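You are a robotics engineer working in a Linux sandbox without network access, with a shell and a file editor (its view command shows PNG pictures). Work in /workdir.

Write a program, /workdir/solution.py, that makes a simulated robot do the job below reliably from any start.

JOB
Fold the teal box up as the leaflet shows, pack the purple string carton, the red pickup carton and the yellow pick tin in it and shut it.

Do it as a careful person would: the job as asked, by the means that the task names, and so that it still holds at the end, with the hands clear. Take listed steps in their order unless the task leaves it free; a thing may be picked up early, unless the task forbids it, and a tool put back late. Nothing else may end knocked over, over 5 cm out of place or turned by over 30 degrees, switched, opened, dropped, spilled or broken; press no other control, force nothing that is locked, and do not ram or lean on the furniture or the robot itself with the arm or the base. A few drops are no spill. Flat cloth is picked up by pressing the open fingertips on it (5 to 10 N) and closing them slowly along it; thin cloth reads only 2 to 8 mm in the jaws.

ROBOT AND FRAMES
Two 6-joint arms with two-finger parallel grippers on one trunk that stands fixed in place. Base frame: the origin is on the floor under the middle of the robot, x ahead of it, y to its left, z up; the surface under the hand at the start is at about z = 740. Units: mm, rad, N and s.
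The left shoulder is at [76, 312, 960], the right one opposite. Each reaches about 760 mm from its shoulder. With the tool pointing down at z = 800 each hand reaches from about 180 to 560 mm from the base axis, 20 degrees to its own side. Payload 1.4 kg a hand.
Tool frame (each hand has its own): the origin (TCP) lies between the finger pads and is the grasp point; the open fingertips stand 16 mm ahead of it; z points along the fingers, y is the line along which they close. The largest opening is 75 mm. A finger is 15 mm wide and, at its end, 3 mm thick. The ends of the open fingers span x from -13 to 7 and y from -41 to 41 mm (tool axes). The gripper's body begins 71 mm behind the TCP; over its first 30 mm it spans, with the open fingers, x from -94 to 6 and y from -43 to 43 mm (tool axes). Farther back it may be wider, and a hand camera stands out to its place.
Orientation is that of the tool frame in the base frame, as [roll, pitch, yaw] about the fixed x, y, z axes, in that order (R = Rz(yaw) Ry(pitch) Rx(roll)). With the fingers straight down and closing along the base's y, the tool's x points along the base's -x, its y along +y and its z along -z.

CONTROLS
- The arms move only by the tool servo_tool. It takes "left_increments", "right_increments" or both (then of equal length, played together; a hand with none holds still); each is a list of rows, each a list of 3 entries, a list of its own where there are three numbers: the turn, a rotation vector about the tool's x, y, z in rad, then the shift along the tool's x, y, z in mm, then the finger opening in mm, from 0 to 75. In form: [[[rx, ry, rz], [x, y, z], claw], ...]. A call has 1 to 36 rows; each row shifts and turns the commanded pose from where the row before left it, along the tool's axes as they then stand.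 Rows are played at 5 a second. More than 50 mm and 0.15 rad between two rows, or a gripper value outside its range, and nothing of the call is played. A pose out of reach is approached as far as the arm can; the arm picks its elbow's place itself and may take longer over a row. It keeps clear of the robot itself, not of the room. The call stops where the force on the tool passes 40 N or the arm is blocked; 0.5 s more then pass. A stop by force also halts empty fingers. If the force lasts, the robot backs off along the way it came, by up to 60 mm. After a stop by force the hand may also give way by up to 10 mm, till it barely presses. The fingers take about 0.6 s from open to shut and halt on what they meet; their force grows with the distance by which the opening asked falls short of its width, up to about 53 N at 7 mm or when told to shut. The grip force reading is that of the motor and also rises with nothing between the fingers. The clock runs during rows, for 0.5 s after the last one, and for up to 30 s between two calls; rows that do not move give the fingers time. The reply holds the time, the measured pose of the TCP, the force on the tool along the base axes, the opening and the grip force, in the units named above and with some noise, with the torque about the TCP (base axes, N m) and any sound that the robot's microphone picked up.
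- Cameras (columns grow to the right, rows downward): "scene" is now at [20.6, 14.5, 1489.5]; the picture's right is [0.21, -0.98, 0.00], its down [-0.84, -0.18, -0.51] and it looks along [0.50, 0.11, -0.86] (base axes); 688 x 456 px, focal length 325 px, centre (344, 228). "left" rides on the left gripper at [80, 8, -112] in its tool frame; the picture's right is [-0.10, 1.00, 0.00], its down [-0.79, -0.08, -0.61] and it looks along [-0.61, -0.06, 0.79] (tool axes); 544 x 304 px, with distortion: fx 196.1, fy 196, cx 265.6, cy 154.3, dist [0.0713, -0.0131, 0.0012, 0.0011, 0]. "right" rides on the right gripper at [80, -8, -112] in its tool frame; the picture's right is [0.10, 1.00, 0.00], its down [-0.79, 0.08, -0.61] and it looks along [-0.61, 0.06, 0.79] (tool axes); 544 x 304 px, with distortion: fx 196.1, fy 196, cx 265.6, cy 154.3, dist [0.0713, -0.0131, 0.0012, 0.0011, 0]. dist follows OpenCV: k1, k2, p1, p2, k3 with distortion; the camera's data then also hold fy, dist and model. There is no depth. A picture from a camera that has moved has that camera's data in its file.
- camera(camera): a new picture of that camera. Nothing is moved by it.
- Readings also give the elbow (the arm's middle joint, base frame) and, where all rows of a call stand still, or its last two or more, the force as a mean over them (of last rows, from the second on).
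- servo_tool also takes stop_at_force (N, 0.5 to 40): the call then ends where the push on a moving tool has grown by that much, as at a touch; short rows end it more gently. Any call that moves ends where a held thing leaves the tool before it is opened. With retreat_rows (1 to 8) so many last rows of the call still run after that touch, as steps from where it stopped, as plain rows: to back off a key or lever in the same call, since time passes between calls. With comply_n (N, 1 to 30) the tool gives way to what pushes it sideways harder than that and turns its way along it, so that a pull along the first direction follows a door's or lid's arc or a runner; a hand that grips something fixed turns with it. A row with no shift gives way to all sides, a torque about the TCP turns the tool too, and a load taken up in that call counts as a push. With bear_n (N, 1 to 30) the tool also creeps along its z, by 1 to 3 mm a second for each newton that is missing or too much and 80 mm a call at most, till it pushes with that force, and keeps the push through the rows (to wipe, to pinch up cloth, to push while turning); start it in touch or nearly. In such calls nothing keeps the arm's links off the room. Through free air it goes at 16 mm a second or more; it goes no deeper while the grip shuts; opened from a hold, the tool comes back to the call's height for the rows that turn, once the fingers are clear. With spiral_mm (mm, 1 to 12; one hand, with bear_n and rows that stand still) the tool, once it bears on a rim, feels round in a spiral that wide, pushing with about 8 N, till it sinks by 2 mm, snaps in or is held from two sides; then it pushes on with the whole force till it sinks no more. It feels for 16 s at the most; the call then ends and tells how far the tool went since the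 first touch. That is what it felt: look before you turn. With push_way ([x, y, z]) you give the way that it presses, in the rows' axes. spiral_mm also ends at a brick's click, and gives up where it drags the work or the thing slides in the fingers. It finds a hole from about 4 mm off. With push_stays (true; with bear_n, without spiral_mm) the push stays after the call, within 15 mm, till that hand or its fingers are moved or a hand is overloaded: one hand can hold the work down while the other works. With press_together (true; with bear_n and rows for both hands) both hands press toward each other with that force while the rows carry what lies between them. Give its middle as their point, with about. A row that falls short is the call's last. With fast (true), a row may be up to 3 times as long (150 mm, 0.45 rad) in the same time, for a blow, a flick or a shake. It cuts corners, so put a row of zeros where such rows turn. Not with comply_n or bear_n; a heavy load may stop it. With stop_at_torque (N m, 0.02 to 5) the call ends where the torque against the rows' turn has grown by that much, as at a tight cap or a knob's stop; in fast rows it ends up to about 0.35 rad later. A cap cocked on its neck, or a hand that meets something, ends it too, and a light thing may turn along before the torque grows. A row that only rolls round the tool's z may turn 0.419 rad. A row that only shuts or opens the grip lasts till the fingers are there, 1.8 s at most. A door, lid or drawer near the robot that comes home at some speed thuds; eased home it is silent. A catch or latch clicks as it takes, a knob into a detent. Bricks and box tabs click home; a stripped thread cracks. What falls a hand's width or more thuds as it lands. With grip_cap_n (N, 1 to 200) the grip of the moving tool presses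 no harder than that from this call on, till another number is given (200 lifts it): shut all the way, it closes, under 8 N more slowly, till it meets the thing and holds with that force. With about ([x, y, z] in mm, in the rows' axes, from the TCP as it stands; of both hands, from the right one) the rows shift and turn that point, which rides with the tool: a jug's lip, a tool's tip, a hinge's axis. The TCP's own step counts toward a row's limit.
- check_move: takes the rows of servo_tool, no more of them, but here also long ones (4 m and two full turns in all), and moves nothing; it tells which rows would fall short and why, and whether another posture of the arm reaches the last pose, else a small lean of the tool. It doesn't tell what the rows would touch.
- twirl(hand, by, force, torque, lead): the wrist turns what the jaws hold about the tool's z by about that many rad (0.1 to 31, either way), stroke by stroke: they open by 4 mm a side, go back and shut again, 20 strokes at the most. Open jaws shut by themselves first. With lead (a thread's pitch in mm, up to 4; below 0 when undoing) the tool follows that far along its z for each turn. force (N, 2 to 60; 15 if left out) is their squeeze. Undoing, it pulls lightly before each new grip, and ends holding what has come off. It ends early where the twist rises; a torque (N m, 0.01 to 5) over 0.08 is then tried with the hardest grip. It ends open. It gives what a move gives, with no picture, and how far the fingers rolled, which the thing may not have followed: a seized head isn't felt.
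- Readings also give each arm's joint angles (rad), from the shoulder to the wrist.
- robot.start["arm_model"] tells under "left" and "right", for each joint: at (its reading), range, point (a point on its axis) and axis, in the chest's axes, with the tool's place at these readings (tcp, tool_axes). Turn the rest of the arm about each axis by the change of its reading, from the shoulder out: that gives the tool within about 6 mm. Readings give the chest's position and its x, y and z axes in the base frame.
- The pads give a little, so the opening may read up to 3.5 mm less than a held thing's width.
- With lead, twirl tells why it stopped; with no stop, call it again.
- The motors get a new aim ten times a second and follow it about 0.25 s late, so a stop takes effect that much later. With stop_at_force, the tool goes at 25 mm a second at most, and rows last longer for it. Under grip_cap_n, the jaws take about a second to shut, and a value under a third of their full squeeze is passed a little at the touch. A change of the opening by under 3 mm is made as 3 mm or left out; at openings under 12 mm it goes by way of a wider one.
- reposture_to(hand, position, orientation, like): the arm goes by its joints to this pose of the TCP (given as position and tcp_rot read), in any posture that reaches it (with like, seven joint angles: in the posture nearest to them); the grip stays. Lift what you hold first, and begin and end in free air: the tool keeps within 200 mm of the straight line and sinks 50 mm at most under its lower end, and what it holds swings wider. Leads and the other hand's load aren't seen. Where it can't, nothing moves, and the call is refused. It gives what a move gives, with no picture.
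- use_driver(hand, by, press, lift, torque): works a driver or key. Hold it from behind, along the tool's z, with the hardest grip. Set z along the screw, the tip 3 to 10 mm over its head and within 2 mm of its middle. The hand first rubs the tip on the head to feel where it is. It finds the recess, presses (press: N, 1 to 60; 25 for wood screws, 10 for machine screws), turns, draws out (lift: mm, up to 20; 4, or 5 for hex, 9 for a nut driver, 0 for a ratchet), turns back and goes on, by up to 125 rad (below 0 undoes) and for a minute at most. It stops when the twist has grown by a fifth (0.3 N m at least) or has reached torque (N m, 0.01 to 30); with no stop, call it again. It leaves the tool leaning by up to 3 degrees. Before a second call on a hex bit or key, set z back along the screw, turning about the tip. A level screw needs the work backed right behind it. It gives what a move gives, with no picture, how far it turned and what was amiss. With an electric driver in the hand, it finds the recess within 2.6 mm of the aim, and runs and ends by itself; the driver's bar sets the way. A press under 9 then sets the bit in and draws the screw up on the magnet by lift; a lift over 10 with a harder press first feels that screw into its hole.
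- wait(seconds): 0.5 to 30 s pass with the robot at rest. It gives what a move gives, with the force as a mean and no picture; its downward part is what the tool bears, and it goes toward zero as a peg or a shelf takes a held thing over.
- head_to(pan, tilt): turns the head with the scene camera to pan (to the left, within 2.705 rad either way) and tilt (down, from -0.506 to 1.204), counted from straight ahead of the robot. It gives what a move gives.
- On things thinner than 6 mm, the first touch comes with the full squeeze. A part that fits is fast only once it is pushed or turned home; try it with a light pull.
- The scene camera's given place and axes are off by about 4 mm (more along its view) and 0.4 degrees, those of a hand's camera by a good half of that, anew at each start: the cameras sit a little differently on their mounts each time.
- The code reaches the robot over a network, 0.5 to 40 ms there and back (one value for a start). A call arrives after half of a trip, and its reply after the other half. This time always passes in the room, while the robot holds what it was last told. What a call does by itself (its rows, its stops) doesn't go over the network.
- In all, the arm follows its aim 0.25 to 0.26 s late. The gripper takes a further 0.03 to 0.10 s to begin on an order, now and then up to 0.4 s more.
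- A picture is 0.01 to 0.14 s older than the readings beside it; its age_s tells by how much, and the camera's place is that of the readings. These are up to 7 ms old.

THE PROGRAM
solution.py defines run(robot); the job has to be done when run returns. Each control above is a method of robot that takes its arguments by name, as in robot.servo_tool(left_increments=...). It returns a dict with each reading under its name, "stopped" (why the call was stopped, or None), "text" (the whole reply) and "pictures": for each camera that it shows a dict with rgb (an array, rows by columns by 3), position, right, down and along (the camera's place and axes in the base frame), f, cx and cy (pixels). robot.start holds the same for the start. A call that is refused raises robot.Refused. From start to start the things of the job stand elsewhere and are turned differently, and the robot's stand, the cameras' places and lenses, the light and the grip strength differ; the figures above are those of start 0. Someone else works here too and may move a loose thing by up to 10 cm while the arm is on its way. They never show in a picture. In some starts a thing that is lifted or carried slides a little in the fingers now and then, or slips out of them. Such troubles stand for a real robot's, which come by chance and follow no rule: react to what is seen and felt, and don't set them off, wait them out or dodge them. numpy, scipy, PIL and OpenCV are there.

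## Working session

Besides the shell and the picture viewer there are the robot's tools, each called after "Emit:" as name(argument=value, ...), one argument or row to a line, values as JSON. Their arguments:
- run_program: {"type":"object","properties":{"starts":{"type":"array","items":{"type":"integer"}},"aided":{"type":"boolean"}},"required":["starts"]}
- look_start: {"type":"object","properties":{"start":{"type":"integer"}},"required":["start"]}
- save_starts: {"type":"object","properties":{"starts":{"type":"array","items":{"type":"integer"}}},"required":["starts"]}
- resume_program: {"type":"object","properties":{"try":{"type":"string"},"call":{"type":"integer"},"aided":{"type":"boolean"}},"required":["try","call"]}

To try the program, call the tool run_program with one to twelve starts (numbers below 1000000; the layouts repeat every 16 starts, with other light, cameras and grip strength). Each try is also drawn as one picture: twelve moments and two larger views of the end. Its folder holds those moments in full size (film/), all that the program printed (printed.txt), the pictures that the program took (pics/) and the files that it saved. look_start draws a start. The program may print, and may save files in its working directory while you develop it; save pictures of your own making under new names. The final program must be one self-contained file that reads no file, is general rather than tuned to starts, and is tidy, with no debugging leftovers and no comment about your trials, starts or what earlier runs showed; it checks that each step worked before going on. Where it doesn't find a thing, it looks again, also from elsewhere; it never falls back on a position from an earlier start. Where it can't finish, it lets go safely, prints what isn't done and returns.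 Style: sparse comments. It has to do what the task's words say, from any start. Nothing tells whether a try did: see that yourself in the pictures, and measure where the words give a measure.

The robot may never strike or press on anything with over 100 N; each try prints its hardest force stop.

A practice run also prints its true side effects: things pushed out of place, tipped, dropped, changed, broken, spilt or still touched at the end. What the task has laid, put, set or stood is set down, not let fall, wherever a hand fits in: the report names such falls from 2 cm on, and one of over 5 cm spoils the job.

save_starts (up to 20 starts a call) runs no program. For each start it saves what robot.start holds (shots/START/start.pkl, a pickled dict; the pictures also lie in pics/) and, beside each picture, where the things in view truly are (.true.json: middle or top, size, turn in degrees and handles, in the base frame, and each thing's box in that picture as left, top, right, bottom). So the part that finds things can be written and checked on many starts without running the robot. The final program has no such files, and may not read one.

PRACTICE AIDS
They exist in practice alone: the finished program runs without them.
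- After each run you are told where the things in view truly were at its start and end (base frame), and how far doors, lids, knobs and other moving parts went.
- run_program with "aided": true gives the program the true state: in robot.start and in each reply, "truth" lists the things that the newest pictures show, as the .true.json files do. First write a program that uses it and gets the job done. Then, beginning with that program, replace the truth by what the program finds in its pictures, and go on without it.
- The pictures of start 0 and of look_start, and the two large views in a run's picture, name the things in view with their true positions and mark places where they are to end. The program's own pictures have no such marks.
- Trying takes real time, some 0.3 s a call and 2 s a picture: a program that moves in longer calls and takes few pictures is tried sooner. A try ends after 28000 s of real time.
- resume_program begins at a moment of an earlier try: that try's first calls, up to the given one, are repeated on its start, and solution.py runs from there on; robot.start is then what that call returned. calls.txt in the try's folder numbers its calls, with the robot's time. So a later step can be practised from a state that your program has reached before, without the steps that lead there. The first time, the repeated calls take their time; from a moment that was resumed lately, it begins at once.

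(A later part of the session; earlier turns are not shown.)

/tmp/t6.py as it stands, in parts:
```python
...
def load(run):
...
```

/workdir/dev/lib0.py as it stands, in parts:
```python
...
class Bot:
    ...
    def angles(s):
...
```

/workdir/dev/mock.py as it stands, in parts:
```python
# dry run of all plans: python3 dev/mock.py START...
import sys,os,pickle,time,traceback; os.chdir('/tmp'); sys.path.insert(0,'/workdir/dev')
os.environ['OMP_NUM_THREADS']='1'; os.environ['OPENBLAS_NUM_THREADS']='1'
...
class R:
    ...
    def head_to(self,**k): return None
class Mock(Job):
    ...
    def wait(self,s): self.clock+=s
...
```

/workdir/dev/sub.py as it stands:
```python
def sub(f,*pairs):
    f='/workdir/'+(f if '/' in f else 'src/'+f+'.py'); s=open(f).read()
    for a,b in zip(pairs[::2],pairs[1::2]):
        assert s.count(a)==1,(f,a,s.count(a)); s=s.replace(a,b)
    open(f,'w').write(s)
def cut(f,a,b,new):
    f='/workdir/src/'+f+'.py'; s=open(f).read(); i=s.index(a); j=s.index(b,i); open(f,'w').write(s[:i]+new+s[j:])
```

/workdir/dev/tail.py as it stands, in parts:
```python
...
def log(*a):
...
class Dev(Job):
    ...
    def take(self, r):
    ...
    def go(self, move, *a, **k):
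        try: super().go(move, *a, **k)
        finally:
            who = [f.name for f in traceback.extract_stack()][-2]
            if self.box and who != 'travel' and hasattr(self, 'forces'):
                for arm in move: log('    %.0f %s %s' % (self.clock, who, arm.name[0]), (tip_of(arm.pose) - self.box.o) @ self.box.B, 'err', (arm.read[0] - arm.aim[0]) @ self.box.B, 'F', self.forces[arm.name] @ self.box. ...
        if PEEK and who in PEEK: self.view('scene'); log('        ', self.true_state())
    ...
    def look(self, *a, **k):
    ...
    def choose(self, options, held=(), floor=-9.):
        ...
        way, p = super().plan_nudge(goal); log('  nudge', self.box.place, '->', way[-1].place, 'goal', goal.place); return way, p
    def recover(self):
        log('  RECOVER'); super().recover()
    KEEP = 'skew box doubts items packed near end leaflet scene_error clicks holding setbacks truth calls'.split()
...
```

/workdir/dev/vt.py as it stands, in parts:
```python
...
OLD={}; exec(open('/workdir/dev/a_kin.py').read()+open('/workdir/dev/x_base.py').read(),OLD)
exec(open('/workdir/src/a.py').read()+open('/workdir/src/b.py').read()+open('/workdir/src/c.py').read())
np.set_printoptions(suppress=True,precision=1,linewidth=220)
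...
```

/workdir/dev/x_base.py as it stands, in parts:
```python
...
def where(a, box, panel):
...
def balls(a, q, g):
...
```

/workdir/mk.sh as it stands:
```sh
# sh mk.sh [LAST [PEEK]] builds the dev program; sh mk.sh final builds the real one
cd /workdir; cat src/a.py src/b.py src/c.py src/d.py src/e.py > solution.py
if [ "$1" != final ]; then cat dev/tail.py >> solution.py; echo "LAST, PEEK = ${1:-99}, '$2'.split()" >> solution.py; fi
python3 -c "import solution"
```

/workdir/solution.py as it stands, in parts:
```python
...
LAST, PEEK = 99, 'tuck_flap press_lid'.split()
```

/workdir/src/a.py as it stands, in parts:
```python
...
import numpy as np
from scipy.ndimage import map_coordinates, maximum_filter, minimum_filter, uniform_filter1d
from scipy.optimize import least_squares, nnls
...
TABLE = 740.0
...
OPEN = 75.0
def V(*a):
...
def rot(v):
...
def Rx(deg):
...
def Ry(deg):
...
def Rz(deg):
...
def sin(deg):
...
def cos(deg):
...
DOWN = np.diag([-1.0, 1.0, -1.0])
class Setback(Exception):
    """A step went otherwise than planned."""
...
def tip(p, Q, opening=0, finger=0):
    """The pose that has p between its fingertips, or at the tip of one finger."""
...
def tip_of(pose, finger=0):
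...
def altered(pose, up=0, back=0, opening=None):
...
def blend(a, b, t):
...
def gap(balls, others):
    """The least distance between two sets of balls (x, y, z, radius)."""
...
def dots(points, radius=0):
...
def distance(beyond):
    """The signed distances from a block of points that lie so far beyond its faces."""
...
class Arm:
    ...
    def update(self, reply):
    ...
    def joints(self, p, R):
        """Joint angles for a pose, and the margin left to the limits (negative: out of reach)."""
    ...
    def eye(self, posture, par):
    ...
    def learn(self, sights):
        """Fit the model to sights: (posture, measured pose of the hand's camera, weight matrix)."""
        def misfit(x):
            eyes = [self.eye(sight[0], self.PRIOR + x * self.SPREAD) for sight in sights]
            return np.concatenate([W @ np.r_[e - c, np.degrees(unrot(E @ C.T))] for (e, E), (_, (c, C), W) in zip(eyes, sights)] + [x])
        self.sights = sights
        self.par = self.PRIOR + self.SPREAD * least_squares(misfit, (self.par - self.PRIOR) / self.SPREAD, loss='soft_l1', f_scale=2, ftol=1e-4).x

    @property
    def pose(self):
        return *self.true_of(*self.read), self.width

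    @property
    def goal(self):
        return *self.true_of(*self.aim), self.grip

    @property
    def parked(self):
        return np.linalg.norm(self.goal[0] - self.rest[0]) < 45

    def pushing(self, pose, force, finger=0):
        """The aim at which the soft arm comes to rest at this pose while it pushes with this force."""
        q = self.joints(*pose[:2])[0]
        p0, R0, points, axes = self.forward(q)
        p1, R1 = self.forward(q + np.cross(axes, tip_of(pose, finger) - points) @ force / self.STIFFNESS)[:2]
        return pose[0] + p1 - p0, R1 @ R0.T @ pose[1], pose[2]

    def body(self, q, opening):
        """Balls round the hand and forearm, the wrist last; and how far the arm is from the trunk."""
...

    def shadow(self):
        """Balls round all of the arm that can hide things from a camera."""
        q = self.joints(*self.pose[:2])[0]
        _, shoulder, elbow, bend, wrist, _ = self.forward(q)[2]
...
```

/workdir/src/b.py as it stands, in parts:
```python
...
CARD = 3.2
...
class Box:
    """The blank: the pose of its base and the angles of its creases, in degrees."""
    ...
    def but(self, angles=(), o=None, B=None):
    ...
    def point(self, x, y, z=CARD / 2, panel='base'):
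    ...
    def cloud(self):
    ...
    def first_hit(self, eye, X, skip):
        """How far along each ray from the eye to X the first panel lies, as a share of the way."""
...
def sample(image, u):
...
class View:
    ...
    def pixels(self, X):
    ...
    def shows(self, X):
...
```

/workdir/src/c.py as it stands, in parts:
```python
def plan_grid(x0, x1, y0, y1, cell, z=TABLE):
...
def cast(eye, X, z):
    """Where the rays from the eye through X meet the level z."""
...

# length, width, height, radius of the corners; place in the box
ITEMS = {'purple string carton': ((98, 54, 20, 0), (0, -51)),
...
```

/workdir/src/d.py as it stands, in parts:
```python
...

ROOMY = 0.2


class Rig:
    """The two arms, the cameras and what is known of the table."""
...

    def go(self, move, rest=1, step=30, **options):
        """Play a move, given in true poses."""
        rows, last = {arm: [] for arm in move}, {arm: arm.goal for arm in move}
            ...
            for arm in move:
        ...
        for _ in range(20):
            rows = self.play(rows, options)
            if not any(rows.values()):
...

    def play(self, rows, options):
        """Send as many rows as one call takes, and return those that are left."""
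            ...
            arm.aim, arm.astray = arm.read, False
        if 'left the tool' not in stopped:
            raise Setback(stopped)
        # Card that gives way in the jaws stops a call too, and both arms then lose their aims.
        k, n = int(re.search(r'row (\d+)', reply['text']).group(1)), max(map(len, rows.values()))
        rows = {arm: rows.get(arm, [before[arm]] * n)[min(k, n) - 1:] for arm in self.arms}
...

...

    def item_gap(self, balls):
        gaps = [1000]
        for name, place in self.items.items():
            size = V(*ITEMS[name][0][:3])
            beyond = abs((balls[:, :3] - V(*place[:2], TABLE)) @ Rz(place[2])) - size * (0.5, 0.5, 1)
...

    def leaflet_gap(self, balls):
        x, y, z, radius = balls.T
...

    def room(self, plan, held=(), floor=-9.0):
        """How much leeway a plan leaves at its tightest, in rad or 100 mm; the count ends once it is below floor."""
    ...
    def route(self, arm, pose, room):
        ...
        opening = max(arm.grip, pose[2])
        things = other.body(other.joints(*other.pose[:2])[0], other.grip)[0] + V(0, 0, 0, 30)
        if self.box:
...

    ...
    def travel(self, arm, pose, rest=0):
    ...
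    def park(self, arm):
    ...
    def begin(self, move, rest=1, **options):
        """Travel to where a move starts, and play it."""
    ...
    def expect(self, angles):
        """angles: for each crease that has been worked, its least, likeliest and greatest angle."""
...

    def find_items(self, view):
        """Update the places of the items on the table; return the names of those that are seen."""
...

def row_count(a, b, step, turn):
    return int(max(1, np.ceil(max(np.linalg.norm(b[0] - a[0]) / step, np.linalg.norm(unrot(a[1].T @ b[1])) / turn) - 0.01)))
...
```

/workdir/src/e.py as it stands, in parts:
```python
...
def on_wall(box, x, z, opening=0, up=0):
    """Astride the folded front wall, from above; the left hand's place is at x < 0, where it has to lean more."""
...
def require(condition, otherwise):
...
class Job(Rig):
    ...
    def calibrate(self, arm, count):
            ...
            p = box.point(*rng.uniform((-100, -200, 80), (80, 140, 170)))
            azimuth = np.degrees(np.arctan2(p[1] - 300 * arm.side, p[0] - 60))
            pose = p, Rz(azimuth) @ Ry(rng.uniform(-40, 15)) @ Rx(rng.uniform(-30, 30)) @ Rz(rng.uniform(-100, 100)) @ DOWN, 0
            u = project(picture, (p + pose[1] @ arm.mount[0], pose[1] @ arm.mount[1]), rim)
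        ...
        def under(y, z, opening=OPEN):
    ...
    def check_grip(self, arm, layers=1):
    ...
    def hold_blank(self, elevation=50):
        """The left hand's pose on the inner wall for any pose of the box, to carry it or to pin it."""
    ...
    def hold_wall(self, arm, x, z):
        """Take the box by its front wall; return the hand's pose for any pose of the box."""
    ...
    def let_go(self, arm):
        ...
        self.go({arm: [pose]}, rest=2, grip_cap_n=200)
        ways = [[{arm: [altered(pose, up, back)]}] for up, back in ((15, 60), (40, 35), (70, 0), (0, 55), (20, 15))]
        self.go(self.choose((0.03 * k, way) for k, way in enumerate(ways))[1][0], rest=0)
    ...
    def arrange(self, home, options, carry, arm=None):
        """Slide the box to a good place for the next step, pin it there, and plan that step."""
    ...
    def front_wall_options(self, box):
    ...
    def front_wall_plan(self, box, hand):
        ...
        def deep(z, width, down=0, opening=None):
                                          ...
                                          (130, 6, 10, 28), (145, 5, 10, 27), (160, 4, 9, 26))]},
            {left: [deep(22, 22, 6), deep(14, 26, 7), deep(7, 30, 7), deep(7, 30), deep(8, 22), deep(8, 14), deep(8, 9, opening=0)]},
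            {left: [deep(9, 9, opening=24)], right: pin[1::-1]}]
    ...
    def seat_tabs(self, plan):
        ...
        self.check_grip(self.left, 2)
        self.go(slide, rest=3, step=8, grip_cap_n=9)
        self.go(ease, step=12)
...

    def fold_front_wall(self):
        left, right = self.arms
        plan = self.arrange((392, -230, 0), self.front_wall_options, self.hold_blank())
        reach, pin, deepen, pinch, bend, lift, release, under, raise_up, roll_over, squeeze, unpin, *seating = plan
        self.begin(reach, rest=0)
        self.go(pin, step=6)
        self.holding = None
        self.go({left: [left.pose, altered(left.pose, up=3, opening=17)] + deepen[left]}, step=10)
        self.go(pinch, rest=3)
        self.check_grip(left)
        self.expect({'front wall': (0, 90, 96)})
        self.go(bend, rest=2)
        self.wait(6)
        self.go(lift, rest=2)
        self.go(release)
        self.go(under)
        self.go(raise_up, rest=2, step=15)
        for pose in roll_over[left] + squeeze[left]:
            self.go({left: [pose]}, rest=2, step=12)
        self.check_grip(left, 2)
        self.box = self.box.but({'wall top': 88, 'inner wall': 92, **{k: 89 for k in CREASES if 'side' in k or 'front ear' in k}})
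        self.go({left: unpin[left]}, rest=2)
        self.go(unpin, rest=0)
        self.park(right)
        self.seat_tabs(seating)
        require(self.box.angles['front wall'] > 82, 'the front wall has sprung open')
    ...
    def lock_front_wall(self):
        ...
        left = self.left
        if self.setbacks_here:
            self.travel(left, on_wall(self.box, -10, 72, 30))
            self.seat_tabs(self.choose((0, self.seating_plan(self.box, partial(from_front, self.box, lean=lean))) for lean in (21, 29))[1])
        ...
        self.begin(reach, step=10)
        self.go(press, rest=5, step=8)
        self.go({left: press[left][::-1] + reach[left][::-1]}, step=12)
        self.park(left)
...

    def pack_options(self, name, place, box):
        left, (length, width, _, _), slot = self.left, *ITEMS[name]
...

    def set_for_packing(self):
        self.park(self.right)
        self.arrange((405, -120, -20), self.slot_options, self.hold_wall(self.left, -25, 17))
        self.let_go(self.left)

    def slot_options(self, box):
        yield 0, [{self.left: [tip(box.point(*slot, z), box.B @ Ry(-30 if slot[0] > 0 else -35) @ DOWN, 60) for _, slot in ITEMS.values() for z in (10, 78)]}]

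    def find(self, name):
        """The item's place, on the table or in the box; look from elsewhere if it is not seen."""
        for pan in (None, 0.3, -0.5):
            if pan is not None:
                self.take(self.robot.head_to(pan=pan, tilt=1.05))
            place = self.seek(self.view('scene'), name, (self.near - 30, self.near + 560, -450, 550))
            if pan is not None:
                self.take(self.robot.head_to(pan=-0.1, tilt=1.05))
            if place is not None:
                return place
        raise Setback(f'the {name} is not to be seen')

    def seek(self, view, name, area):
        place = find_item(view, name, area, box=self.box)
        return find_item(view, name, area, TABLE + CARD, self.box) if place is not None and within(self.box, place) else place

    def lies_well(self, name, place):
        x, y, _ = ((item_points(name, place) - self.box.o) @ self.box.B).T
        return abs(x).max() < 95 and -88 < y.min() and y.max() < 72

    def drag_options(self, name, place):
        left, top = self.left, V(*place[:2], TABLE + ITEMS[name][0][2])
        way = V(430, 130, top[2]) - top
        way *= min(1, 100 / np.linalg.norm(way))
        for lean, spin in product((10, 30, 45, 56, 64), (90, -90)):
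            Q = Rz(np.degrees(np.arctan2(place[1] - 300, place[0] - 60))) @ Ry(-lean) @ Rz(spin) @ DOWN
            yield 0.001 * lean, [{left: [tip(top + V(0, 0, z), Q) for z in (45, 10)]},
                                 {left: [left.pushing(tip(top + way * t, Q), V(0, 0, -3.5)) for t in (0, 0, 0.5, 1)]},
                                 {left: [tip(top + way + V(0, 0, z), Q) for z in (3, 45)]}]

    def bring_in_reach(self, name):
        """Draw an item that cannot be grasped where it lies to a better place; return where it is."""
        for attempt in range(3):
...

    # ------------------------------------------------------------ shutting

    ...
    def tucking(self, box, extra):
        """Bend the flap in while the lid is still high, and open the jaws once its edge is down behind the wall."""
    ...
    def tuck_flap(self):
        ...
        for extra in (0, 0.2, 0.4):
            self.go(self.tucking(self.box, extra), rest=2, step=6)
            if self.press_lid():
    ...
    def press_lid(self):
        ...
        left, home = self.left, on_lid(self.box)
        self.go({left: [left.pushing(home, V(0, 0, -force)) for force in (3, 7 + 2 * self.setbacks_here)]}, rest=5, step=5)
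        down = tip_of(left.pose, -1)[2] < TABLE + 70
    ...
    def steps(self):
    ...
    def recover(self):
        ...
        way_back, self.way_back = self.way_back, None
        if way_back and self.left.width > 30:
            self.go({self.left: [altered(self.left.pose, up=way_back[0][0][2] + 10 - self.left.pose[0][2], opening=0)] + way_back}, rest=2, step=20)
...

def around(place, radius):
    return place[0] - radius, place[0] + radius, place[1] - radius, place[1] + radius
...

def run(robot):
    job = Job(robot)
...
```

```bash
cd /workdir; cp -r src /tmp/src_080; cat > /tmp/ed1.py <<'E'
import sys; sys.path.insert(0,'/workdir/dev')
from sub import *
s=open('/workdir/src/c.py').read()
s=s[:s.index('# length, width, height, radius')]+'''def balanced(rgb):
    """The picture with its colour cast taken out, by the wood of the table."""
    r, g, b = np.moveaxis(rgb + 6, -1, 0)
    wood = (r > np.median(r)) & (0.65 * r < g) & (g < 0.95 * r) & (0.5 * g < b) & (b < 0.8 * g)
    return rgb * (V(1, 0.81, 0.55) / np.median(rgb[wood] / rgb[wood][:, :1], 0) if wood.mean() > 0.03 else 1)


def bare_spot(view, near):
    """A wide place on the table with nothing on it, handy for the left arm."""
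    cell = 4.0
    grid = plan_grid(near, near + 380, -100, 330, cell)
    r, g, b = (uniform_filter(np.nan_to_num(sample(c, view.pixels(grid))), 3) + 1 for c in np.moveaxis(balanced(view.rgb), -1, 0))
    bare = (abs(g / r - 0.81) < 0.07) & (abs(b / r - 0.55) < 0.11) & (r > 0.6 * np.percentile(r, 70))
    free = cell * distance_transform_edt(np.pad(median_filter(bare, 7), 1))[1:-1, 1:-1]
    return grid.reshape(-1, 3)[(np.minimum(free, 85) - 0.12 * np.linalg.norm(grid[..., :2] - (420, 110), axis=-1)).argmax()]


# ---------------------------------------------------------------- the items
# A place is (x, y, heading) of an item that lies flat; a stance is (middle, rotation) of one that may not.

# length, width, height, radius of the corners; slot in the box
ITEMS = {'purple string carton': ((98, 54, 20, 0), (0, -51)),
         'red pickup carton': ((92, 46, 26, 0), (42, 26)),
         'yellow pick tin': ((60, 46, 18, 7), (-51, 24))}
WAYS = np.array([Rz(a)[:, 0] for a in range(0, 360, 15)])


def size_of(name):
    return V(*ITEMS[name][0][:3])


def lying(name, place, floor=TABLE):
    return V(*place[:2], floor + size_of(name)[2] / 2), Rz(place[2])


def place_of(name, stance):
    """The place of an item in this stance, or None if it is tilted or lies on top of something."""
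    c, R = stance
    if abs(R[2, 2]) > cos(12) and c[2] < TABLE + size_of(name)[2] / 2 + 11:
        return V(*c[:2], np.degrees(np.arctan2(R[1, 0], R[0, 0])))


def corners_of(name, stance):
    length, width, height, radius = ITEMS[name][0]
    a = np.radians(np.arange(0, 360, 45) + 22.5)
    ring = np.sign(np.c_[np.cos(a), np.sin(a)]) * V(length / 2 - radius, width / 2 - radius) + 1.08 * radius * np.c_[np.cos(a), np.sin(a)]
    return np.vstack([np.c_[ring, [z] * 8] for z in (-height / 2, height / 2)]) @ stance[1].T + stance[0]


def bulk_of(name, stance):
    shares = np.array(list(product(*(np.linspace(-0.5, 0.5, n) for n in (9, 5, 3)))))
    return dots(shares * size_of(name) @ stance[1].T + stance[0])


def gap_to(name, stance, balls):
    return (distance(abs((balls[:, :3] - stance[0]) @ stance[1]) - size_of(name) / 2) - balls[:, 3]).min()


def item_colour(name, rgb):
    """About 1 on the item, and 0 or less on the things round it."""
    r, g, b = np.moveaxis(rgb + 6, -1, 0)
    if 'purple' in name:
        return (np.minimum(b, 1.4 * r) - g) / np.maximum(r, b) / 0.3
    if 'red' in name:
        return np.minimum((r - g) / r - 0.2, 0.5 - 1.2 * abs(g - b) / r) / 0.35
    return np.minimum((g - b) / g - 0.35, 2.5 * (g / r - 0.6)) / 0.3 * (r > g)


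def glimpse(view, name, area):
    """Roughly where the item's colour shows most within the area, or None."""
    grid = plan_grid(*area, 3.0, TABLE + 20)
    colour = uniform_filter(np.nan_to_num(sample(np.clip(item_colour(name, balanced(view.rgb)) - 0.3, 0, 0.5), view.pixels(grid))), 15)
    return grid.reshape(-1, 3)[colour.argmax()] if colour.max() > 0.05 else None


def outlines(view, name, area, level, box, thresholds):
    """Patches of the item's colour, cast onto a level: their area, their ends in each of WAYS, and which ends nothing hides."""
    cell, rgb = 1.5, balanced(view.rgb)
    grid = plan_grid(*area, cell, level)
    colour = np.nan_to_num(sample(item_colour(name, rgb), view.pixels(grid)))
    others = np.max([item_colour(other, rgb) for other in ITEMS if other != name], 0)
    for threshold in thresholds:
        mask = cv2.morphologyEx((colour > threshold).astype(np.uint8), cv2.MORPH_OPEN, np.ones((2, 2)), anchor=(0, 0))
        for outline in cv2.findContours(cv2.morphologyEx(mask, cv2.MORPH_CLOSE, np.ones((7, 7))), cv2.RETR_EXTERNAL, cv2.CHAIN_APPROX_SIMPLE)[0]:
            hull = cv2.convexHull(outline)
            share = cv2.contourArea(hull) * cell ** 2 / size_of(name)[:2].prod()
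            if share > 0.12:
                X = grid[hull[:, 0, 1], hull[:, 0, 0]]
                ends = X[(X @ WAYS.T).argmax(0)]
                beyond = np.vstack([ends + 3.5 * np.roll(WAYS, k, 0) for k in (-3, 0, 3)])
                free = view.shows(beyond) & (sample(others, view.pixels(beyond)) < 0.45)
                if box is not None:
                    free &= box.first_hit(view.pose[0], beyond, 0) > 1
                yield share, ends, free.reshape(3, -1).all(0)


def overhang(view, ends, free, corners, shift):
    """How far the corners, as the view would show them, reach beyond an outline; it may end early where it is hidden."""
    beyond = (cast(view.pose[0], corners, ends[0, 2]) @ WAYS.T).max(0) + shift - (ends * WAYS).sum(1)
    return np.where(free, beyond, np.minimum(beyond, 0))


def find_item(view, name, area, floor=TABLE, box=None):
    """The place of the item if it lies flat within the area, or None."""
    found = [(2.5, None)]
    for share, ends, free in outlines(view, name, area, floor + size_of(name)[2], box, (0.25, 0.45, 0.65)):
        def misfit(x):
            return overhang(view, ends, free, corners_of(name, lying(name, x, floor)), x[3])
        for heading in (0, 45, 90, 135) if 0.5 < share < 2.2 and free.sum() >= 9 else ():
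            x = least_squares(lambda x: np.r_[misfit(x), x[3]], V(*ends.mean(0)[:2], heading, 0), loss='soft_l1', ftol=1e-3).x
            found.append((abs(misfit(x)).sum() / free.sum() + 0.3 * abs(x[3]) + 0.02 * (~free).sum(), x[:3]))
    return min(found, key=lambda f: f[0])[1]


def find_stance(views, name, middle, box):
    """The stance of an item near middle, from its outlines in two views or more, or None."""
    patches = [list(outlines(view, name, around(middle, 140), TABLE + 8, box, (0.4,))) for view in views]
    seen = [(view, *max(found, key=lambda patch: patch[0])[1:]) for view, found in zip(views, patches) if found]
    if len(seen) < 2:
        return None

    def stance(x, R):
        return middle + x[:3], rot(np.radians(x[3:6])) @ R

    def misfit(x, R):
        corners, slips = corners_of(name, stance(x, R)), x[6:].reshape(-1, 3)
        height = corners[:, 2].min() - TABLE - CARD / 2
        beyond = [overhang(*outline, corners, WAYS[:, :2] @ slip[:2] + slip[2]) / 1.5 for outline, slip in zip(seen, slips)]
        return np.r_[np.concatenate(beyond), (slips * (0.5, 0.5, 1.5)).ravel(), height * (0.7 if height < 0 else 0.3)]
    starts = [Rz(heading) @ tilt for heading in (0, 45, 90, 135) for tilt in (np.eye(3), Rx(45), Rx(90), Rx(-45), Ry(35), Ry(90), Ry(-35))]
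    fits = [(least_squares(misfit, np.zeros(6 + 3 * len(seen)), loss='soft_l1', ftol=3e-3, args=(R,)), R) for R in starts]
    fitted, R = min(fits, key=lambda f: f[0].cost)
    return stance(fitted.x, R) if fitted.cost < 25 * len(seen) else None


def around(place, radius):
    return place[0] - radius, place[0] + radius, place[1] - radius, place[1] + radius
'''
open('/workdir/src/c.py','w').write(s)
sub('a','from scipy.ndimage import map_coordinates, maximum_filter, minimum_filter, uniform_filter1d',
 'from scipy.ndimage import distance_transform_edt, map_coordinates, maximum_filter, median_filter, minimum_filter, uniform_filter, uniform_filter1d',
 '''    def pushing(self, pose, force, finger=0):''','''    def azimuth(self, point):
        return np.degrees(np.arctan2(point[1] - 300 * self.side, point[0] - 60))

    def pushing(self, pose, force, finger=0):''',
 '''    def shadow(self):''','''    def swept(self, poses):
        return np.vstack([self.body(self.joints(p, R)[0], opening)[0] for p, R, opening in poses])

    def shadow(self):''')
cut('d','    def item_gap(self','    def leaflet_gap','''    def item_gap(self, balls):
        return min((gap_to(name, lying(name, place), balls) for name, place in self.items.items()), default=1000)

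''')
sub('d','''    def go(self, move, rest=1, step=30, **options):
        """Play a move, given in true poses."""''','''    def go(self, move, rest=1, step=30, despite=(GIVING,), **options):
        """Play a move, given in true poses; after the kinds of stop in despite it goes on."""''',
 'rows = self.play(rows, options)','rows = self.play(rows, despite, options)',
 'def play(self, rows, options):','def play(self, rows, despite, options):',
 '''        if 'left the tool' not in stopped:
            raise Setback(stopped)
        # Card that gives way in the jaws stops a call too, and both arms then lose their aims.
''','''        if not any(kind in stopped for kind in despite):
            raise Setback(stopped)
''',
 '''ROOMY = 0.2
''','''ROOMY = 0.2
# Card that gives way in the jaws stops a call, and so may a fingertip that slides down onto the base. Both arms then lose their aims.
GIVING, JOLT = 'left the tool', 'force on the tool'
''',
 "things = other.body(other.joints(*other.pose[:2])[0], other.grip)[0] + V(0, 0, 0, 30)","things = other.swept([altered(other.pose, opening=other.grip)]) + V(0, 0, 0, 30)")
cut('d','    def find_items(self','def row_count','''    @property
    def table(self):
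        return self.near - 30, self.near + 560, -450, 550

    def find_items(self, view):
        places = {name: find_item(view, name, self.table) for name in ITEMS if name not in self.packed}
        self.items.update({name: place for name, place in places.items() if place is not None})


''')
cut('e','    def pack_options(self','    # ------------------------------------------------------------ shutting','''    def set_for_packing(self):
        self.park(self.right)
        self.arrange((405, -120, -20), self.slot_options, self.hold_wall(self.left, -25, 17))
        self.let_go(self.left)

    def slot_options(self, box):
        yield 0, [{self.left: [tip(box.point(*slot, z), box.B @ Ry(-30 if slot[0] > 0 else -35) @ DOWN, 60) for _, slot in ITEMS.values() for z in (10, 78)]}]

    def pack_options(self, name, place):
        left, box, (length, width, _, _), slot = self.left, self.box, *ITEMS[name]
        azimuth, heading, source = left.azimuth(place), box.place[2], V(*place[:2], TABLE + 7)
        top = source - 25 * Rz(azimuth)[:, 0] + V(0, 0, 72)
        for turn, size in ((0, width), (180, width), (90, length), (270, length))[:4 if length < OPEN - 10 else 2]:
            yaw, wide = azimuth + (place[2] + turn - azimuth + 180) % 360 - 180, min(OPEN, size + 22)
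            for lean in ((30, 25) if slot[0] > 0 else (30, 25, 35, 40, 45)):
                # The more the fingers lean, the farther they have to stay from the near side.
                target = box.point(max(slot[0], lean - 88), slot[1], CARD + 7)
                over = target + V(0, 0, 68)
                for roll in (0, -10, 10, -20, 20):
                    def pose(p, t, opening=0):
                        return tip(p, Rz(yaw + (heading - yaw) * t) @ Rx(roll * (1 - t)) @ Ry(-lean) @ DOWN, opening)
                    yield 0.004 * abs(lean - 28) + 0.008 * abs(roll) + 0.05 * (size == length), [
                        {left: [pose(top - V(0, 0, 10), 0, wide), pose(source + V(0, 0, 28), 0, wide), pose(source, 0, wide)]},
                        {left: [pose(source + V(0, 0, 28), 0)] + [pose(top + (over - top) * t, t) for t in np.linspace(0, 1, 5)]},
                        {left: [pose(target + V(0, 0, 25), 1), pose(target, 1)]},
                        {left: [pose(target, 1, size + 10), pose(over, 1, size + 10)]}]

    def transfer(self, name, plan):
        """Grasp an item, carry it and set it down."""
        left, (reach, carry, lower, leave) = self.left, plan
        size = leave[left][0][2] - 10
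        self.begin(reach, rest=2, step=20)
        self.go({left: [altered(left.goal, opening=0)]}, rest=4, grip_cap_n=20)
        require(size - 6 < left.width < size + 5, f'the {name} is not in the jaws')
        self.way_back = [altered(pose, opening=0) for pose in reach[left]]
        for move, step in ((carry, 30), (lower, 15)):
            self.go(move, 2, step, despite=())
            require(left.width > size - 6, f'the {name} has slipped out')
        self.way_back = None
        self.go({left: leave[left][:1]}, rest=3, grip_cap_n=200)
        self.go(leave, rest=0)
        self.park(left)

    def pack(self, name):
        left, place = self.left, self.lay_ready(name)
        for other in list(ITEMS)[:list(ITEMS).index(name)] if self.setbacks_here else ():
            if not self.check_in(other):
                self.pack(other)
                place = self.lay_ready(name)
        self.items.pop(name, None)
        self.travel(left, self.choose(self.pack_options(name, place))[1][0][left][0], rest=3)
        seen = find_item(self.view('left'), name, around(place, 90), box=self.box)
        require(seen is not None and np.linalg.norm(seen[:2] - place[:2]) < 20, f'the {name} is not where it was')
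        self.transfer(name, self.choose(self.pack_options(name, seen))[1])
        require(self.check_in(name), f'the {name} does not lie well inside')

    def check_in(self, name):
        """Whether the item lies flat in the box, clear of the other slots and of where the wings and the flap go."""
        self.packed.pop(name, None)
        view = self.look()[0]
        self.items.pop(name, None)
        others = {other: self.packed.get(other, V(*slot, 0)) for other, (_, slot) in ITEMS.items() if other != name}
        for closely in (False, True):
            place = place_of(name, self.examine(name)) if closely else find_item(view, name, around(self.box.o, 150), TABLE + CARD, self.box)
            if place is not None:
                place = (place - self.box.place) @ self.box.B
                bulk = bulk_of(name, lying(name, place, CARD))
                if (abs(bulk[:, :2] + (0, 8)) < (95, 80)).all() and all(gap_to(k, lying(k, p, CARD), bulk) > 2 for k, p in others.items()):
                    self.packed[name] = place
                    return True
        return False

    # ------------------------------------------------------------ items that lie badly

    def crowding(self, balls):
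        """How far the balls are from the box and the items."""
        box = self.box
        local = np.c_[(balls[:, :3] - box.o) @ box.B, balls[:, 3]]
        walls = np.maximum(distance(abs(local[:, :3]) - (103, 93, 57)), -distance(abs(local[:, :3] + (0, 2.5, 0)) - (100, 84, 1000)))
        lid = box.cloud()
        return min((walls - balls[:, 3]).min(), gap(balls, lid[(lid[:, :3] - box.o) @ box.B[:, 1] < -140]), self.item_gap(balls),
                   *(gap_to(name, lying(name, place, CARD), local) for name, place in self.packed.items()))

    def is_handy(self, name, place):
        return (place is not None and gap(bulk_of(name, lying(name, place)), self.box.cloud()) > 22
                and self.room(self.choose(self.pack_options(name, place))[1]) > 0)

    def lay_ready(self, name):
        """Have the item lie flat on the table where it is easy to grasp, and return its place."""
        left, drags = self.left, 0
        for turn in range(7):
            self.park(left)
            view = self.look()[0]
            self.items.pop(name, None)
            place = find_item(view, name, self.table, box=self.box)
            if self.is_handy(name, place) and (turn or self.setbacks_here < 2):
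                return place
            stance, spot = self.examine(name), bare_spot(view, self.near)
            if self.is_handy(name, place_of(name, stance)):
                return place_of(name, stance)
            worth, (reach, release) = self.choose(self.grasp_options(name, stance))
            if worth > -0.03 - 0.05 * drags:
                self.transfer(name, [reach, *self.choose(self.put_down_options(name, stance, release[left][0], spot))[1]])
            else:
                reach, drag, leave = self.choose(self.drag_options(name, stance, spot))[1]
                self.begin(reach, step=15)
                self.go(drag, step=8)
                self.go(leave, rest=0)
                drags += 1
        raise Setback(f'the {name} cannot be laid ready')

    def examine(self, name):
        """The item's stance, from what all the cameras see of it."""
        for pan in (-0.1, 0.3, -0.5):
            self.take(self.robot.head_to(pan=pan, tilt=1.05))
            views = [self.view('scene')]
            middle = glimpse(views[0], name, self.table)
            if middle is not None:
                break
        self.take(self.robot.head_to(pan=-0.1, tilt=1.05))
        middle = self.box.point(0, 0, 20) if middle is None else middle
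        for arm, other in (self.arms[::-1], self.arms):
            worth, plan = self.choose(self.hover_options(arm, middle), {other: other.pose})
            if worth > -0.12:
                self.travel(arm, plan[0][arm][0], rest=3)
                views.append(self.view(arm.name))
                self.park(arm)
        stance = find_stance(views, name, middle, self.box)
        require(stance, f'the {name} is not to be seen')
        return stance

    def hover_options(self, arm, point):
        for lean, yaw in product((0, 12, 25, 38, 50), (-70, -45, -20, 5)):
            pose = altered(tip(point, Rz(arm.azimuth(point) + (yaw + 15 * self.setbacks_here) * arm.side) @ Ry(-lean) @ DOWN, OPEN), back=110)
            yield 0.003 * lean + 0.001 * abs(yaw + 45) + 0.01 * max(0, 25 - self.crowding(arm.swept([pose]))), [{arm: [pose]}]

    def grasp_options(self, name, stance):
        left, (c, R) = self.left, stance
        for size, across in zip(np.tile(size_of(name), 2), [*R.T, *-R.T]):
            if size < OPEN - 10 and abs(across[2]) < 0.72:
                down = (across * across[2] - V(0, 0, 1)) / np.sqrt(1 - across[2] ** 2)
                frame = np.c_[np.cross(across, down), across, down]
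                for lean, spare, shift in product((30, 15, 45), (20, 9), (0, -12, 12)):
                    wide = min(OPEN, size + spare)
                    depth = min(6, (TABLE + CARD + 6 + wide / 2 * abs(across[2]) - c[2] - shift * frame[2, 0]) / down[2])
                    way = [tip(c + frame @ V(shift, 0, depth - back), frame @ Ry(-lean), wide) for back in (80, 50, 35, 20, 10, 0)]
                    cost = 0.02 * max(0, 3 - self.crowding(left.swept(way))) + 0.002 * abs(lean - 30) + 0.003 * abs(shift) + 0.004 * (20 - spare)
                    yield cost + 0.04 * (size != size_of(name)[1]), [{left: way}, {left: [altered(way[-1], opening=size + 10)]}]

    def put_down_options(self, name, stance, grasp, spot):
        """Set a grasped item on the table as level as the hand can; from 45 degrees it settles flat by itself."""
        left, (p, Q, opening) = self.left, grasp
        held, up = (np.vstack([corners_of(name, stance), tip_of(grasp, 1), tip_of(grasp, -1)]) - p) @ Q, Q.T @ stance[1][:, 2]
        lifted = p + V(0, 0, 75), Q, 0
        for roll, lean, yaw in product((0, -45, 45), range(0, 61, 10), (0, -40, 40, -80, 80)):
            T = Rz(left.azimuth(spot) + yaw) @ Rx(roll) @ Ry(-lean) @ DOWN
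            end = spot - V(0, 0, (held @ T[2]).min()), T, 0
            yield 0.008 * np.degrees(np.arccos(min(1, abs(T[2] @ up)))) + 0.001 * abs(yaw), [
                {left: [(p + V(0, 0, 30), Q, 0)] + [blend(lifted, altered(end, up=80), t) for t in np.linspace(0, 1, 5)]},
                {left: [altered(end, up=25), end]}, {left: [altered(end, up, back, opening) for up, back in ((0, 0), (3, 45), (45, 55))]}]

    def drag_options(self, name, stance, spot):
        """Press a fingertip on the item and draw it to where it has more room."""
        left, (c, R), bulk = self.left, stance, bulk_of(name, stance)
        top, touching = c + V(0, 0, (size_of(name) / 2 / (abs(R[2]) + 1e-6)).min()), min(0, self.crowding(bulk))

        def worth(way):
            gaps = [self.crowding(bulk + V(*way * t, 0)) for t in shares(5)]
            return min(gaps[-1], 30) + 20 * min(0, min(gaps) - touching + 1) - 0.1 * np.linalg.norm(c + way - spot)
        way = max((length * way for way in WAYS for length in (20, 35, 60, 100)), key=worth)
        for lean, spin in product((10, 20, 30, 45, 56, 64), (0, 90, -90)):
            Q = Rz(left.azimuth(c)) @ Ry(-lean) @ Rz(spin) @ DOWN
            stroke = [tip(top + way * t, Q) for t in (0, 0, 0.5, 1)]
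            yield 0.001 * lean + 0.01 * max(0, 3 - self.crowding(left.swept(stroke))), [
                {left: [altered(stroke[0], up) for up in (60, 10)]}, {left: [left.pushing(pose, V(0, 0, -3.5)) for pose in stroke]},
                {left: [altered(stroke[-1], up) for up in (3, 60)]}]

''')
cut('e','def around(place','def run(robot)','')
sub('e',"            azimuth = np.degrees(np.arctan2(p[1] - 300 * arm.side, p[0] - 60))\n            pose = p, Rz(azimuth) @","            pose = p, Rz(arm.azimuth(p)) @",
 "if way_back and self.left.width > 30:","if way_back and self.left.width > 12:",
 "((15, 60), (40, 35), (70, 0), (0, 55), (20, 15))","((25, 85), (15, 60), (45, 45), (80, 0), (0, 55), (20, 15))")
E
python3 /tmp/ed1.py; sh mk.sh 99
cat > /tmp/t8.py <<'E'
import sys; sys.path.insert(0,'/tmp')
from t6 import *
import importlib.util, time
open('/tmp/old.py','w').write(''.join(open(f'/tmp/src_080/{n}.py').read() for n in 'abcde'))
import old
D=pickle.load(open('/tmp/itemviews.pkl','rb')); E={}
for run,k,s in D[int(sys.argv[1])::2]:
    v=view(s); box=Box(*s['box'])
    for n in ITEMS:
        t=s['truth'].get(n)
        if not t or n not in s['fresh'] or t['tilt']>3: continue
        c=V(*t['centre']); floor=c[2]-size_of(n)[2]/2
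        if s['cam']=='left' and (np.linalg.norm(c-v.pose[0])>250 or not v.shows(corners_of(n,(c,Rz(t['yaw'])))).all()): continue
        area=around(c,90) if s['cam']=='left' else (170,800,-450,550)
        out=[]
        for f in (old.find_item,find_item):
            p=f(v,n,area,floor,box); out.append(V(99,99) if p is None else V(np.linalg.norm(p[:2]-c[:2]),abs((p[2]-t['yaw']+90)%180-90)))
        E.setdefault((s['cam'],n[:3],floor>742),[]).append(np.r_[out[0],out[1]])
        if out[1][0]>9 or out[1][1]>6: print(run,k,s['cam'],n,c,*np.round(out,1))
for k,e in sorted(E.items()): e=np.array(e); print(k,len(e),'miss',(e[:,[0,2]]==99).sum(0),'med',np.median(e,0).round(1),'p90',np.percentile(e,90,0).round(1))
E
export OMP_NUM_THREADS=1 OPENBLAS_NUM_THREADS=1; python3 /tmp/t8.py 0 > /tmp/o0 2>&1 & sleep 1; python3 /tmp/t8.py 1 > /tmp/o1 2>&1; wait; cat /tmp/o0 /tmp/o1 | cut -c1-160
```

```text
076_start1 76 scene purple string carton [ 393. -170.  753.] [11.1  0.6] [11.4  0.2]
076_start1 76 scene red pickup carton [396. 186. 753.] [8.8 0.7] [9.1 0.5]
076_start1 81 scene purple string carton [ 393. -170.  753.] [10.8  0.7] [10.8  0.7]
076_start1 81 scene red pickup carton [ 453. -109.  756.] [9.5 1.4] [9.6 1.3]
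076_start1 85 scene purple string carton [ 393. -170.  753.] [10.8  0.5] [10.7  0.7]
076_start1 85 scene red pickup carton [ 453. -109.  756.] [9.5 1.3] [9.3 0.9]
076_start1 89 scene purple string carton [ 393. -170.  753.] [10.8  0.7] [10.8  0.5]
076_start1 89 scene red pickup carton [ 453. -109.  756.] [9.3 1.8] [9.4 0.8]
076_start1 89 scene yellow pick tin [723.  96. 749.] [8.6 1.4] [9.2 0.9]
076_start1 93 scene purple string carton [ 393. -170.  753.] [11.   0.5] [10.8  0.6]
076_start1 93 scene red pickup carton [ 453. -109.  756.] [9.5 1.4] [9.7 1.4]
076_start8 76 scene purple string carton [517. 121. 750.] [9.4 0.6] [9.5 0.3]
076_start8 76 scene red pickup carton [403. 125. 753.] [9.4 0.6] [9.7 0.3]
076_start8 76 scene yellow pick tin [664.   6. 749.] [10.8  1.9] [10.8  1.8]
076_start8 80 scene red pickup carton [403. 125. 753.] [9.5 0.1] [9.7 0.3]
076_start8 80 scene yellow pick tin [664.   6. 749.] [10.8  1.7] [10.7  1.6]
076_start8 85 scene purple string carton [ 411. -157.  753.] [10.4  0.3] [10.4  0.2]
076_start8 85 scene red pickup carton [403. 125. 753.] [9.4 0.6] [9.8 0. ]
076_start8 85 scene yellow pick tin [664.   6. 749.] [10.7  1.8] [11.   1.1]
076_start8 90 scene purple string carton [ 411. -157.  753.] [10.4  0.5] [10.4  0.5]
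076_start8 90 scene red pickup carton [ 478. -101.  756.] [10.5  1.6] [10.6  1.9]
076_start8 90 scene yellow pick tin [664.   6. 749.] [10.7  1.8] [10.7  1.7]
077_start1 71 scene red pickup carton [396. 186. 753.] [9.  0.5] [9.2 0.9]
077_start1 71 scene yellow pick tin [656. 148. 749.] [9.9 2.4] [9.7 2.1]
077_start1 76 scene purple string carton [ 394. -159.  753.] [10.8  0.2] [11.1  0.1]
077_start1 76 scene red pickup carton [396. 186. 753.] [9.4 0.8] [9.6 1.3]
077_start1 76 scene yellow pick tin [656. 148. 749.] [9.5 2.1] [9.7 2.2]
077_start1 81 scene purple string carton [ 394. -159.  753.] [10.5  0.4] [10.5  0.2]
077_start1 81 scene yellow pick tin [656. 148. 749.] [9.5 2.1] [9.7 1.9]
079_start1 71 scene purple string carton [ 394. -161.  753.] [10.6  0.6] [10.8  0.9]
079_start1 71 scene red pickup carton [396. 186. 753.] [8.8 0.5] [9.1 0.4]
079_start1 76 scene purple string carton [ 394. -161.  753.] [10.6  0.5] [10.4  0. ]
080_start8 69 scene purple string carton [517. 121. 750.] [9.5 0.6] [9.6 0.4]
080_start8 69 scene red pickup carton [403. 125. 753.] [9.4 0.6] [9.7 0.3]
080_start8 69 scene yellow pick tin [664.   6. 749.] [10.8  1.8] [11.   1.5]
080_start8 74 scene purple string carton [ 404. -159.  753.] [10.4  0.7] [10.4  0.6]
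080_start8 74 scene red pickup carton [403. 125. 753.] [9.4 0.5] [9.7 0.2]
080_start8 74 scene yellow pick tin [664.   6. 749.] [10.8  1.8] [10.7  1.6]
080_start8 79 scene purple string carton [ 405. -159.  753.] [10.8  1.1] [10.5  0.7]
080_start8 79 scene red pickup carton [ 470. -101.  756.] [9.5 1.4] [9.3 0.8]
080_start8 79 scene yellow pick tin [664.   6. 749.] [10.6  1.9] [10.6  1.6]
080_start8 83 scene purple string carton [ 405. -159.  753.] [10.3  0.4] [10.4  0.6]
080_start8 83 scene red pickup carton [ 470. -101.  756.] [9.7 1.3] [9.5 0.9]
080_start8 83 scene yellow pick tin [689.  61. 749.] [10.8  3.5] [10.8  2.7]
('scene', 'pur', np.False_) 27 miss [1 0] med [4.6 0.9 4.6 0.8] p90 [9.2 1.7 8.5 1.6]
('scene', 'pur', np.True_) 62 miss [0 0] med [5.  0.4 5.  0.4] p90 [10.8  0.9 10.7  0.9]
('scene', 'red', np.False_) 55 miss [0 0] med [3.4 0.4 3.5 0.4] p90 [9.2 1.3 9.4 1.6]
('scene', 'red', np.True_) 34 miss [0 0] med [5.1 0.9 5.1 0.8] p90 [9.5 1.4 9.5 1.3]
('scene', 'yel', np.False_) 89 miss [0 0] med [4.6 1.5 4.6 1.1] p90 [9.6 3.6 9.7 3.4]
076_start1 72 left red pickup carton [396. 186. 753.] [10.1  0. ] [9.5 0.8]
076_start1 82 left yellow pick tin [656. 148. 749.] [11.8  0.9] [12.   0.5]
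076_start1 86 left yellow pick tin [723.  96. 749.] [11.5  0.3] [12.2  0.5]
076_start1 90 left yellow pick tin [723.  96. 749.] [11.3  0.3] [11.7  0.4]
076_start1 94 left yellow pick tin [723.  96. 749.] [11.1  0. ] [11.6  0.3]
076_start8 77 left red pickup carton [403. 125. 753.] [12.   0.8] [12.2  1. ]
076_start8 81 left red pickup carton [403. 125. 753.] [9.8 0.1] [9.3 0.2]
076_start8 86 left red pickup carton [403. 125. 753.] [9.2 0.9] [9.3 0.9]
076_start8 91 left yellow pick tin [664.   6. 749.] [12.   0.8] [12.2  0.6]
077_start1 72 left red pickup carton [396. 186. 753.] [11.5  0.5] [11.5  0.3]
077_start1 82 left yellow pick tin [656. 148. 749.] [12.8  1. ] [13.1  0.7]
079_start1 67 left red pickup carton [396. 186. 753.] [10.1  0.3] [10.1  0.3]
079_start1 77 left yellow pick tin [656. 148. 749.] [11.5  1.1] [11.9  1. ]
079_start7 68 left purple string carton [459. 192. 750.] [9.4 1.2] [9.4 1.2]
079_start7 72 left purple string carton [428. 124. 750.] [9.9 0.6] [10.8  1.1]
079_start7 77 left red pickup carton [355. 230. 753.] [8.9 0.8] [9.7 0.8]
079_start7 81 left red pickup carton [348. 231. 753.] [9.6 0.5] [9.7 0.4]
079_start7 86 left yellow pick tin [587. 153. 749.] [9.8 1.4] [9.6 1.1]
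080_start8 70 left red pickup carton [403. 125. 753.] [13.   0.2] [13.6  0.4]
080_start8 75 left red pickup carton [403. 125. 753.] [13.1  0.4] [13.3  0.3]
080_start8 80 left yellow pick tin [689.  61. 749.] [9.9 1.5] [10.4  1.7]
080_start8 84 left yellow pick tin [689.  61. 749.] [9.7 0.2] [10.4  3.7]
('left', 'pur', np.False_) 19 miss [0 0] med [2.9 0.7 3.  0.6] p90 [6.9 1.1 6.7 1.2]
('left', 'red', np.False_) 28 miss [0 0] med [4.2 0.4 3.8 0.4] p90 [11.7  0.9 11.7  1. ]
('left', 'yel', np.False_) 35 miss [3 0] med [4.6 1.  4.1 0.9] p90 [12.5  4.5 12.   3.1]
```

```bash
cd /workdir; cat > /tmp/ed2.py <<'E'
import sys; sys.path.insert(0,'/workdir/dev')
from sub import *
sub('e',"{left: [deep(22, 22, 6), deep(14, 26, 7), deep(7, 30, 7), deep(7, 30), deep(8, 22), deep(8, 14), deep(8, 9, opening=0)]},",
 "{left: [deep(22, 22, 6), deep(14, 26, 6), deep(14, 26, 2), deep(10, 30, 3), deep(7, 30, 7), deep(7, 30), deep(8, 22), deep(8, 14), deep(8, 9, opening=0)]},")
cut('e','    def fold_front_wall(self):','        self.check_grip(left, 2)\n        self.box = self.box.but({\'wall top\': 88','''    def fold_front_wall(self):
        left, right = self.arms
        creased = self.box.angles['wall top'] > 20
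        plan = self.choose(self.front_wall_options(self.box))[1] if creased else self.arrange((392, -230, 0), self.front_wall_options, self.hold_blank())
        reach, pin, deepen, pinch, bend, lift, release, under, raise_up, roll_over, squeeze, unpin, *seating = plan
        self.begin(reach, rest=0)
        self.go(pin, step=6)
        if creased:
            self.travel(left, altered(under[left][0], back=55))
        else:
            self.holding = None
            self.go({left: [left.pose, altered(left.pose, up=3, opening=17)] + deepen[left]}, step=10)
            self.go(pinch, rest=3)
            self.check_grip(left)
            self.bear(bend, rest=2)
            self.box = self.box.but({'wall top': 30, 'inner wall': 90})
            self.wait(6)
            self.bear(lift, rest=2)
            self.go(release)
        self.expect({'front wall': (20, 90, 96)})
        self.bear(under)
        self.bear(raise_up, rest=2, step=15)
        for pose in roll_over[left] + squeeze[left]:
            self.bear({left: [pose]}, rest=2, step=12)
''')
sub('e',"self.go(slide, rest=3, step=8, grip_cap_n=9)","self.bear(slide, rest=3, step=8, grip_cap_n=9)",
 "        self.go(press, rest=5, step=8)\n","        self.bear(press, rest=5, step=8)\n",
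 "self.go(self.tucking(self.box, extra), rest=2, step=6)","self.bear(self.tucking(self.box, extra), rest=2, step=6)",
 "self.go({left: [left.pushing(home, V(0, 0, -force))","self.bear({left: [left.pushing(home, V(0, 0, -force))",
 """        if self.setbacks_here:
            self.travel(left, on_wall(self.box, -10, 72, 30))""","""        if self.setbacks_here > 2 or self.box.angles['front wall'] < 80:
            self.fold_front_wall()
        elif self.setbacks_here:
            self.travel(left, on_wall(self.box, -10, 72, 30))""")
sub('d','''    def play(self, rows, despite''','''    def bear(self, move, **options):
        """Play a move that presses on the card."""
        self.go(move, despite=(GIVING, JOLT), **options)

    def play(self, rows, despite''')
sub('dev/tail.py',"who = [f.name for f in traceback.extract_stack()][-2]\n            if self.box","who = [f.name for f in traceback.extract_stack() if f.name != 'bear'][-2]\n            if self.box",
"    def recover(self):\n","""    def told(self, name):
        t = self.truth.get(name)
        return t and ('T', (V(*t['centre']) - self.box.o) @ self.box.B, 'yaw %.0f tilt %.0f' % (t['yaw'] - self.box.place[2], t['tilt']))
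    def examine(self, name):
        c, R = s = super().examine(name); M = self.box.B.T @ R
        log('  EXAMINE #%d' % (len(self.shots) - 1), name[:3], (c - self.box.o) @ self.box.B, 'yaw %.0f tilt %.0f pitch %.0f' % (np.degrees(np.arctan2(M[1, 0], M[0, 0])), np.degrees(np.arccos(abs(M[2, 2]))), np.degrees(np.arcsin(M[2, 0]))), *(self.told(name) or ())); return s
    def check_in(self, name):
        ok = super().check_in(name); log('  CHECK', name[:3], ok, self.packed.get(name), *(self.told(name) or ())); return ok
    def bear(self, move, **k):
        super().bear(move, **k)
        self.bears = getattr(self, 'bears', 0) + 1
        if 'fail%d' % self.bears in PEEK: raise Setback('injected')
    def drop(self, name, rng):
        left, box = self.left, self.box
        place = self.lay_ready(name); self.items.pop(name, None)
        self.travel(left, self.choose(self.pack_options(name, place))[1][0][left][0], rest=3)
        seen = find_item(self.view('left'), name, around(place, 90), box=self.box)
        reach, carry, lower, leave = self.choose(self.pack_options(name, place if seen is None else seen))[1]
        while True:
            x, y = [(rng.uniform(-70, 70), rng.uniform(55, 95)), (rng.uniform(-115, -60), rng.uniform(-50, 60)), (rng.uniform(-70, 70), rng.uniform(-40, 50))][rng.choice(3, p=(.5, .25, .25))]
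            roll = rng.uniform(-50, 50)
            end = tip(box.point(x, y, 76 + .35 * abs(roll)), box.B @ Rz(rng.uniform(-70, 20)) @ Rx(roll) @ Ry(-rng.uniform(15, 45)) @ DOWN)
            if self.room([{left: [end]}]) > .1: break
        log('  DROP', name[:3], V(x, y, roll))
        self.begin(reach, rest=2); self.go({left: [altered(left.goal, opening=0)]}, rest=4, grip_cap_n=20)
        self.go({left: carry[left][:2] + [altered(carry[left][1], up=20), end]}, rest=2, despite=()); self.go({left: [altered(end, opening=75)]}, rest=3, grip_cap_n=200)
        self.recover()
    def pack(self, name):
        n = sum(int(w[4:]) for w in PEEK if w.startswith('drop')); self.dropped = getattr(self, 'dropped', {})
        while self.dropped.get(name, 0) < n:
            self.dropped[name] = self.dropped.get(name, 0) + 1
            self.drop(name, np.random.default_rng(int(self.clock * 10))); self.setbacks_here = max(1, self.setbacks_here)
        super().pack(name)
    def recover(self):
""")
E
python3 /tmp/ed2.py; sh mk.sh 25 "drop3"; grep -n "STEP 22" runs/080_start12/log.txt; python3 - <<'E'
import pickle
s=pickle.load(open('/workdir/runs/080_start12/steps.pkl','rb')); print({k:round(v[0][-1],1) for k,v in s.items()})
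E
awk '{print}' runs/080_start12/calls.txt | sed -n '1,3p'
```

```text
223:STEP 22 pack the purple string carton | call 258 clock 677.8 real 1276
{0: np.float64(0.0), 1: np.float64(9.2), 2: np.float64(38.7), 3: np.float64(57.7), 4: np.float64(78.1), 5: np.float64(132.1), 6: np.float64(163.8), 7: np.float64(190.2), 8: np.float64(226.6), 9: np.float64(260.2), 10: np.float64(286.2), 11: np.float64(324.4), 12: np.float64(349.8), 13: np.float64(376.1), 14: np.float64(400.3), 15: np.float64(476.0), 16: np.float64(499.7), 17: np.float64(529.3), 18: np.float64(568.3), 19: np.float64(597.0), 20: np.float64(635.4), 21: np.float64(665.6), 22: np.float64(677.8), 23: np.float64(710.2), 24: np.float64(738.1), 25: np.float64(763.0), 26: np.float64(818.7)}
1 3.8 s servo_tool
2 7.9 s servo_tool
3 9.2 s head_to
```

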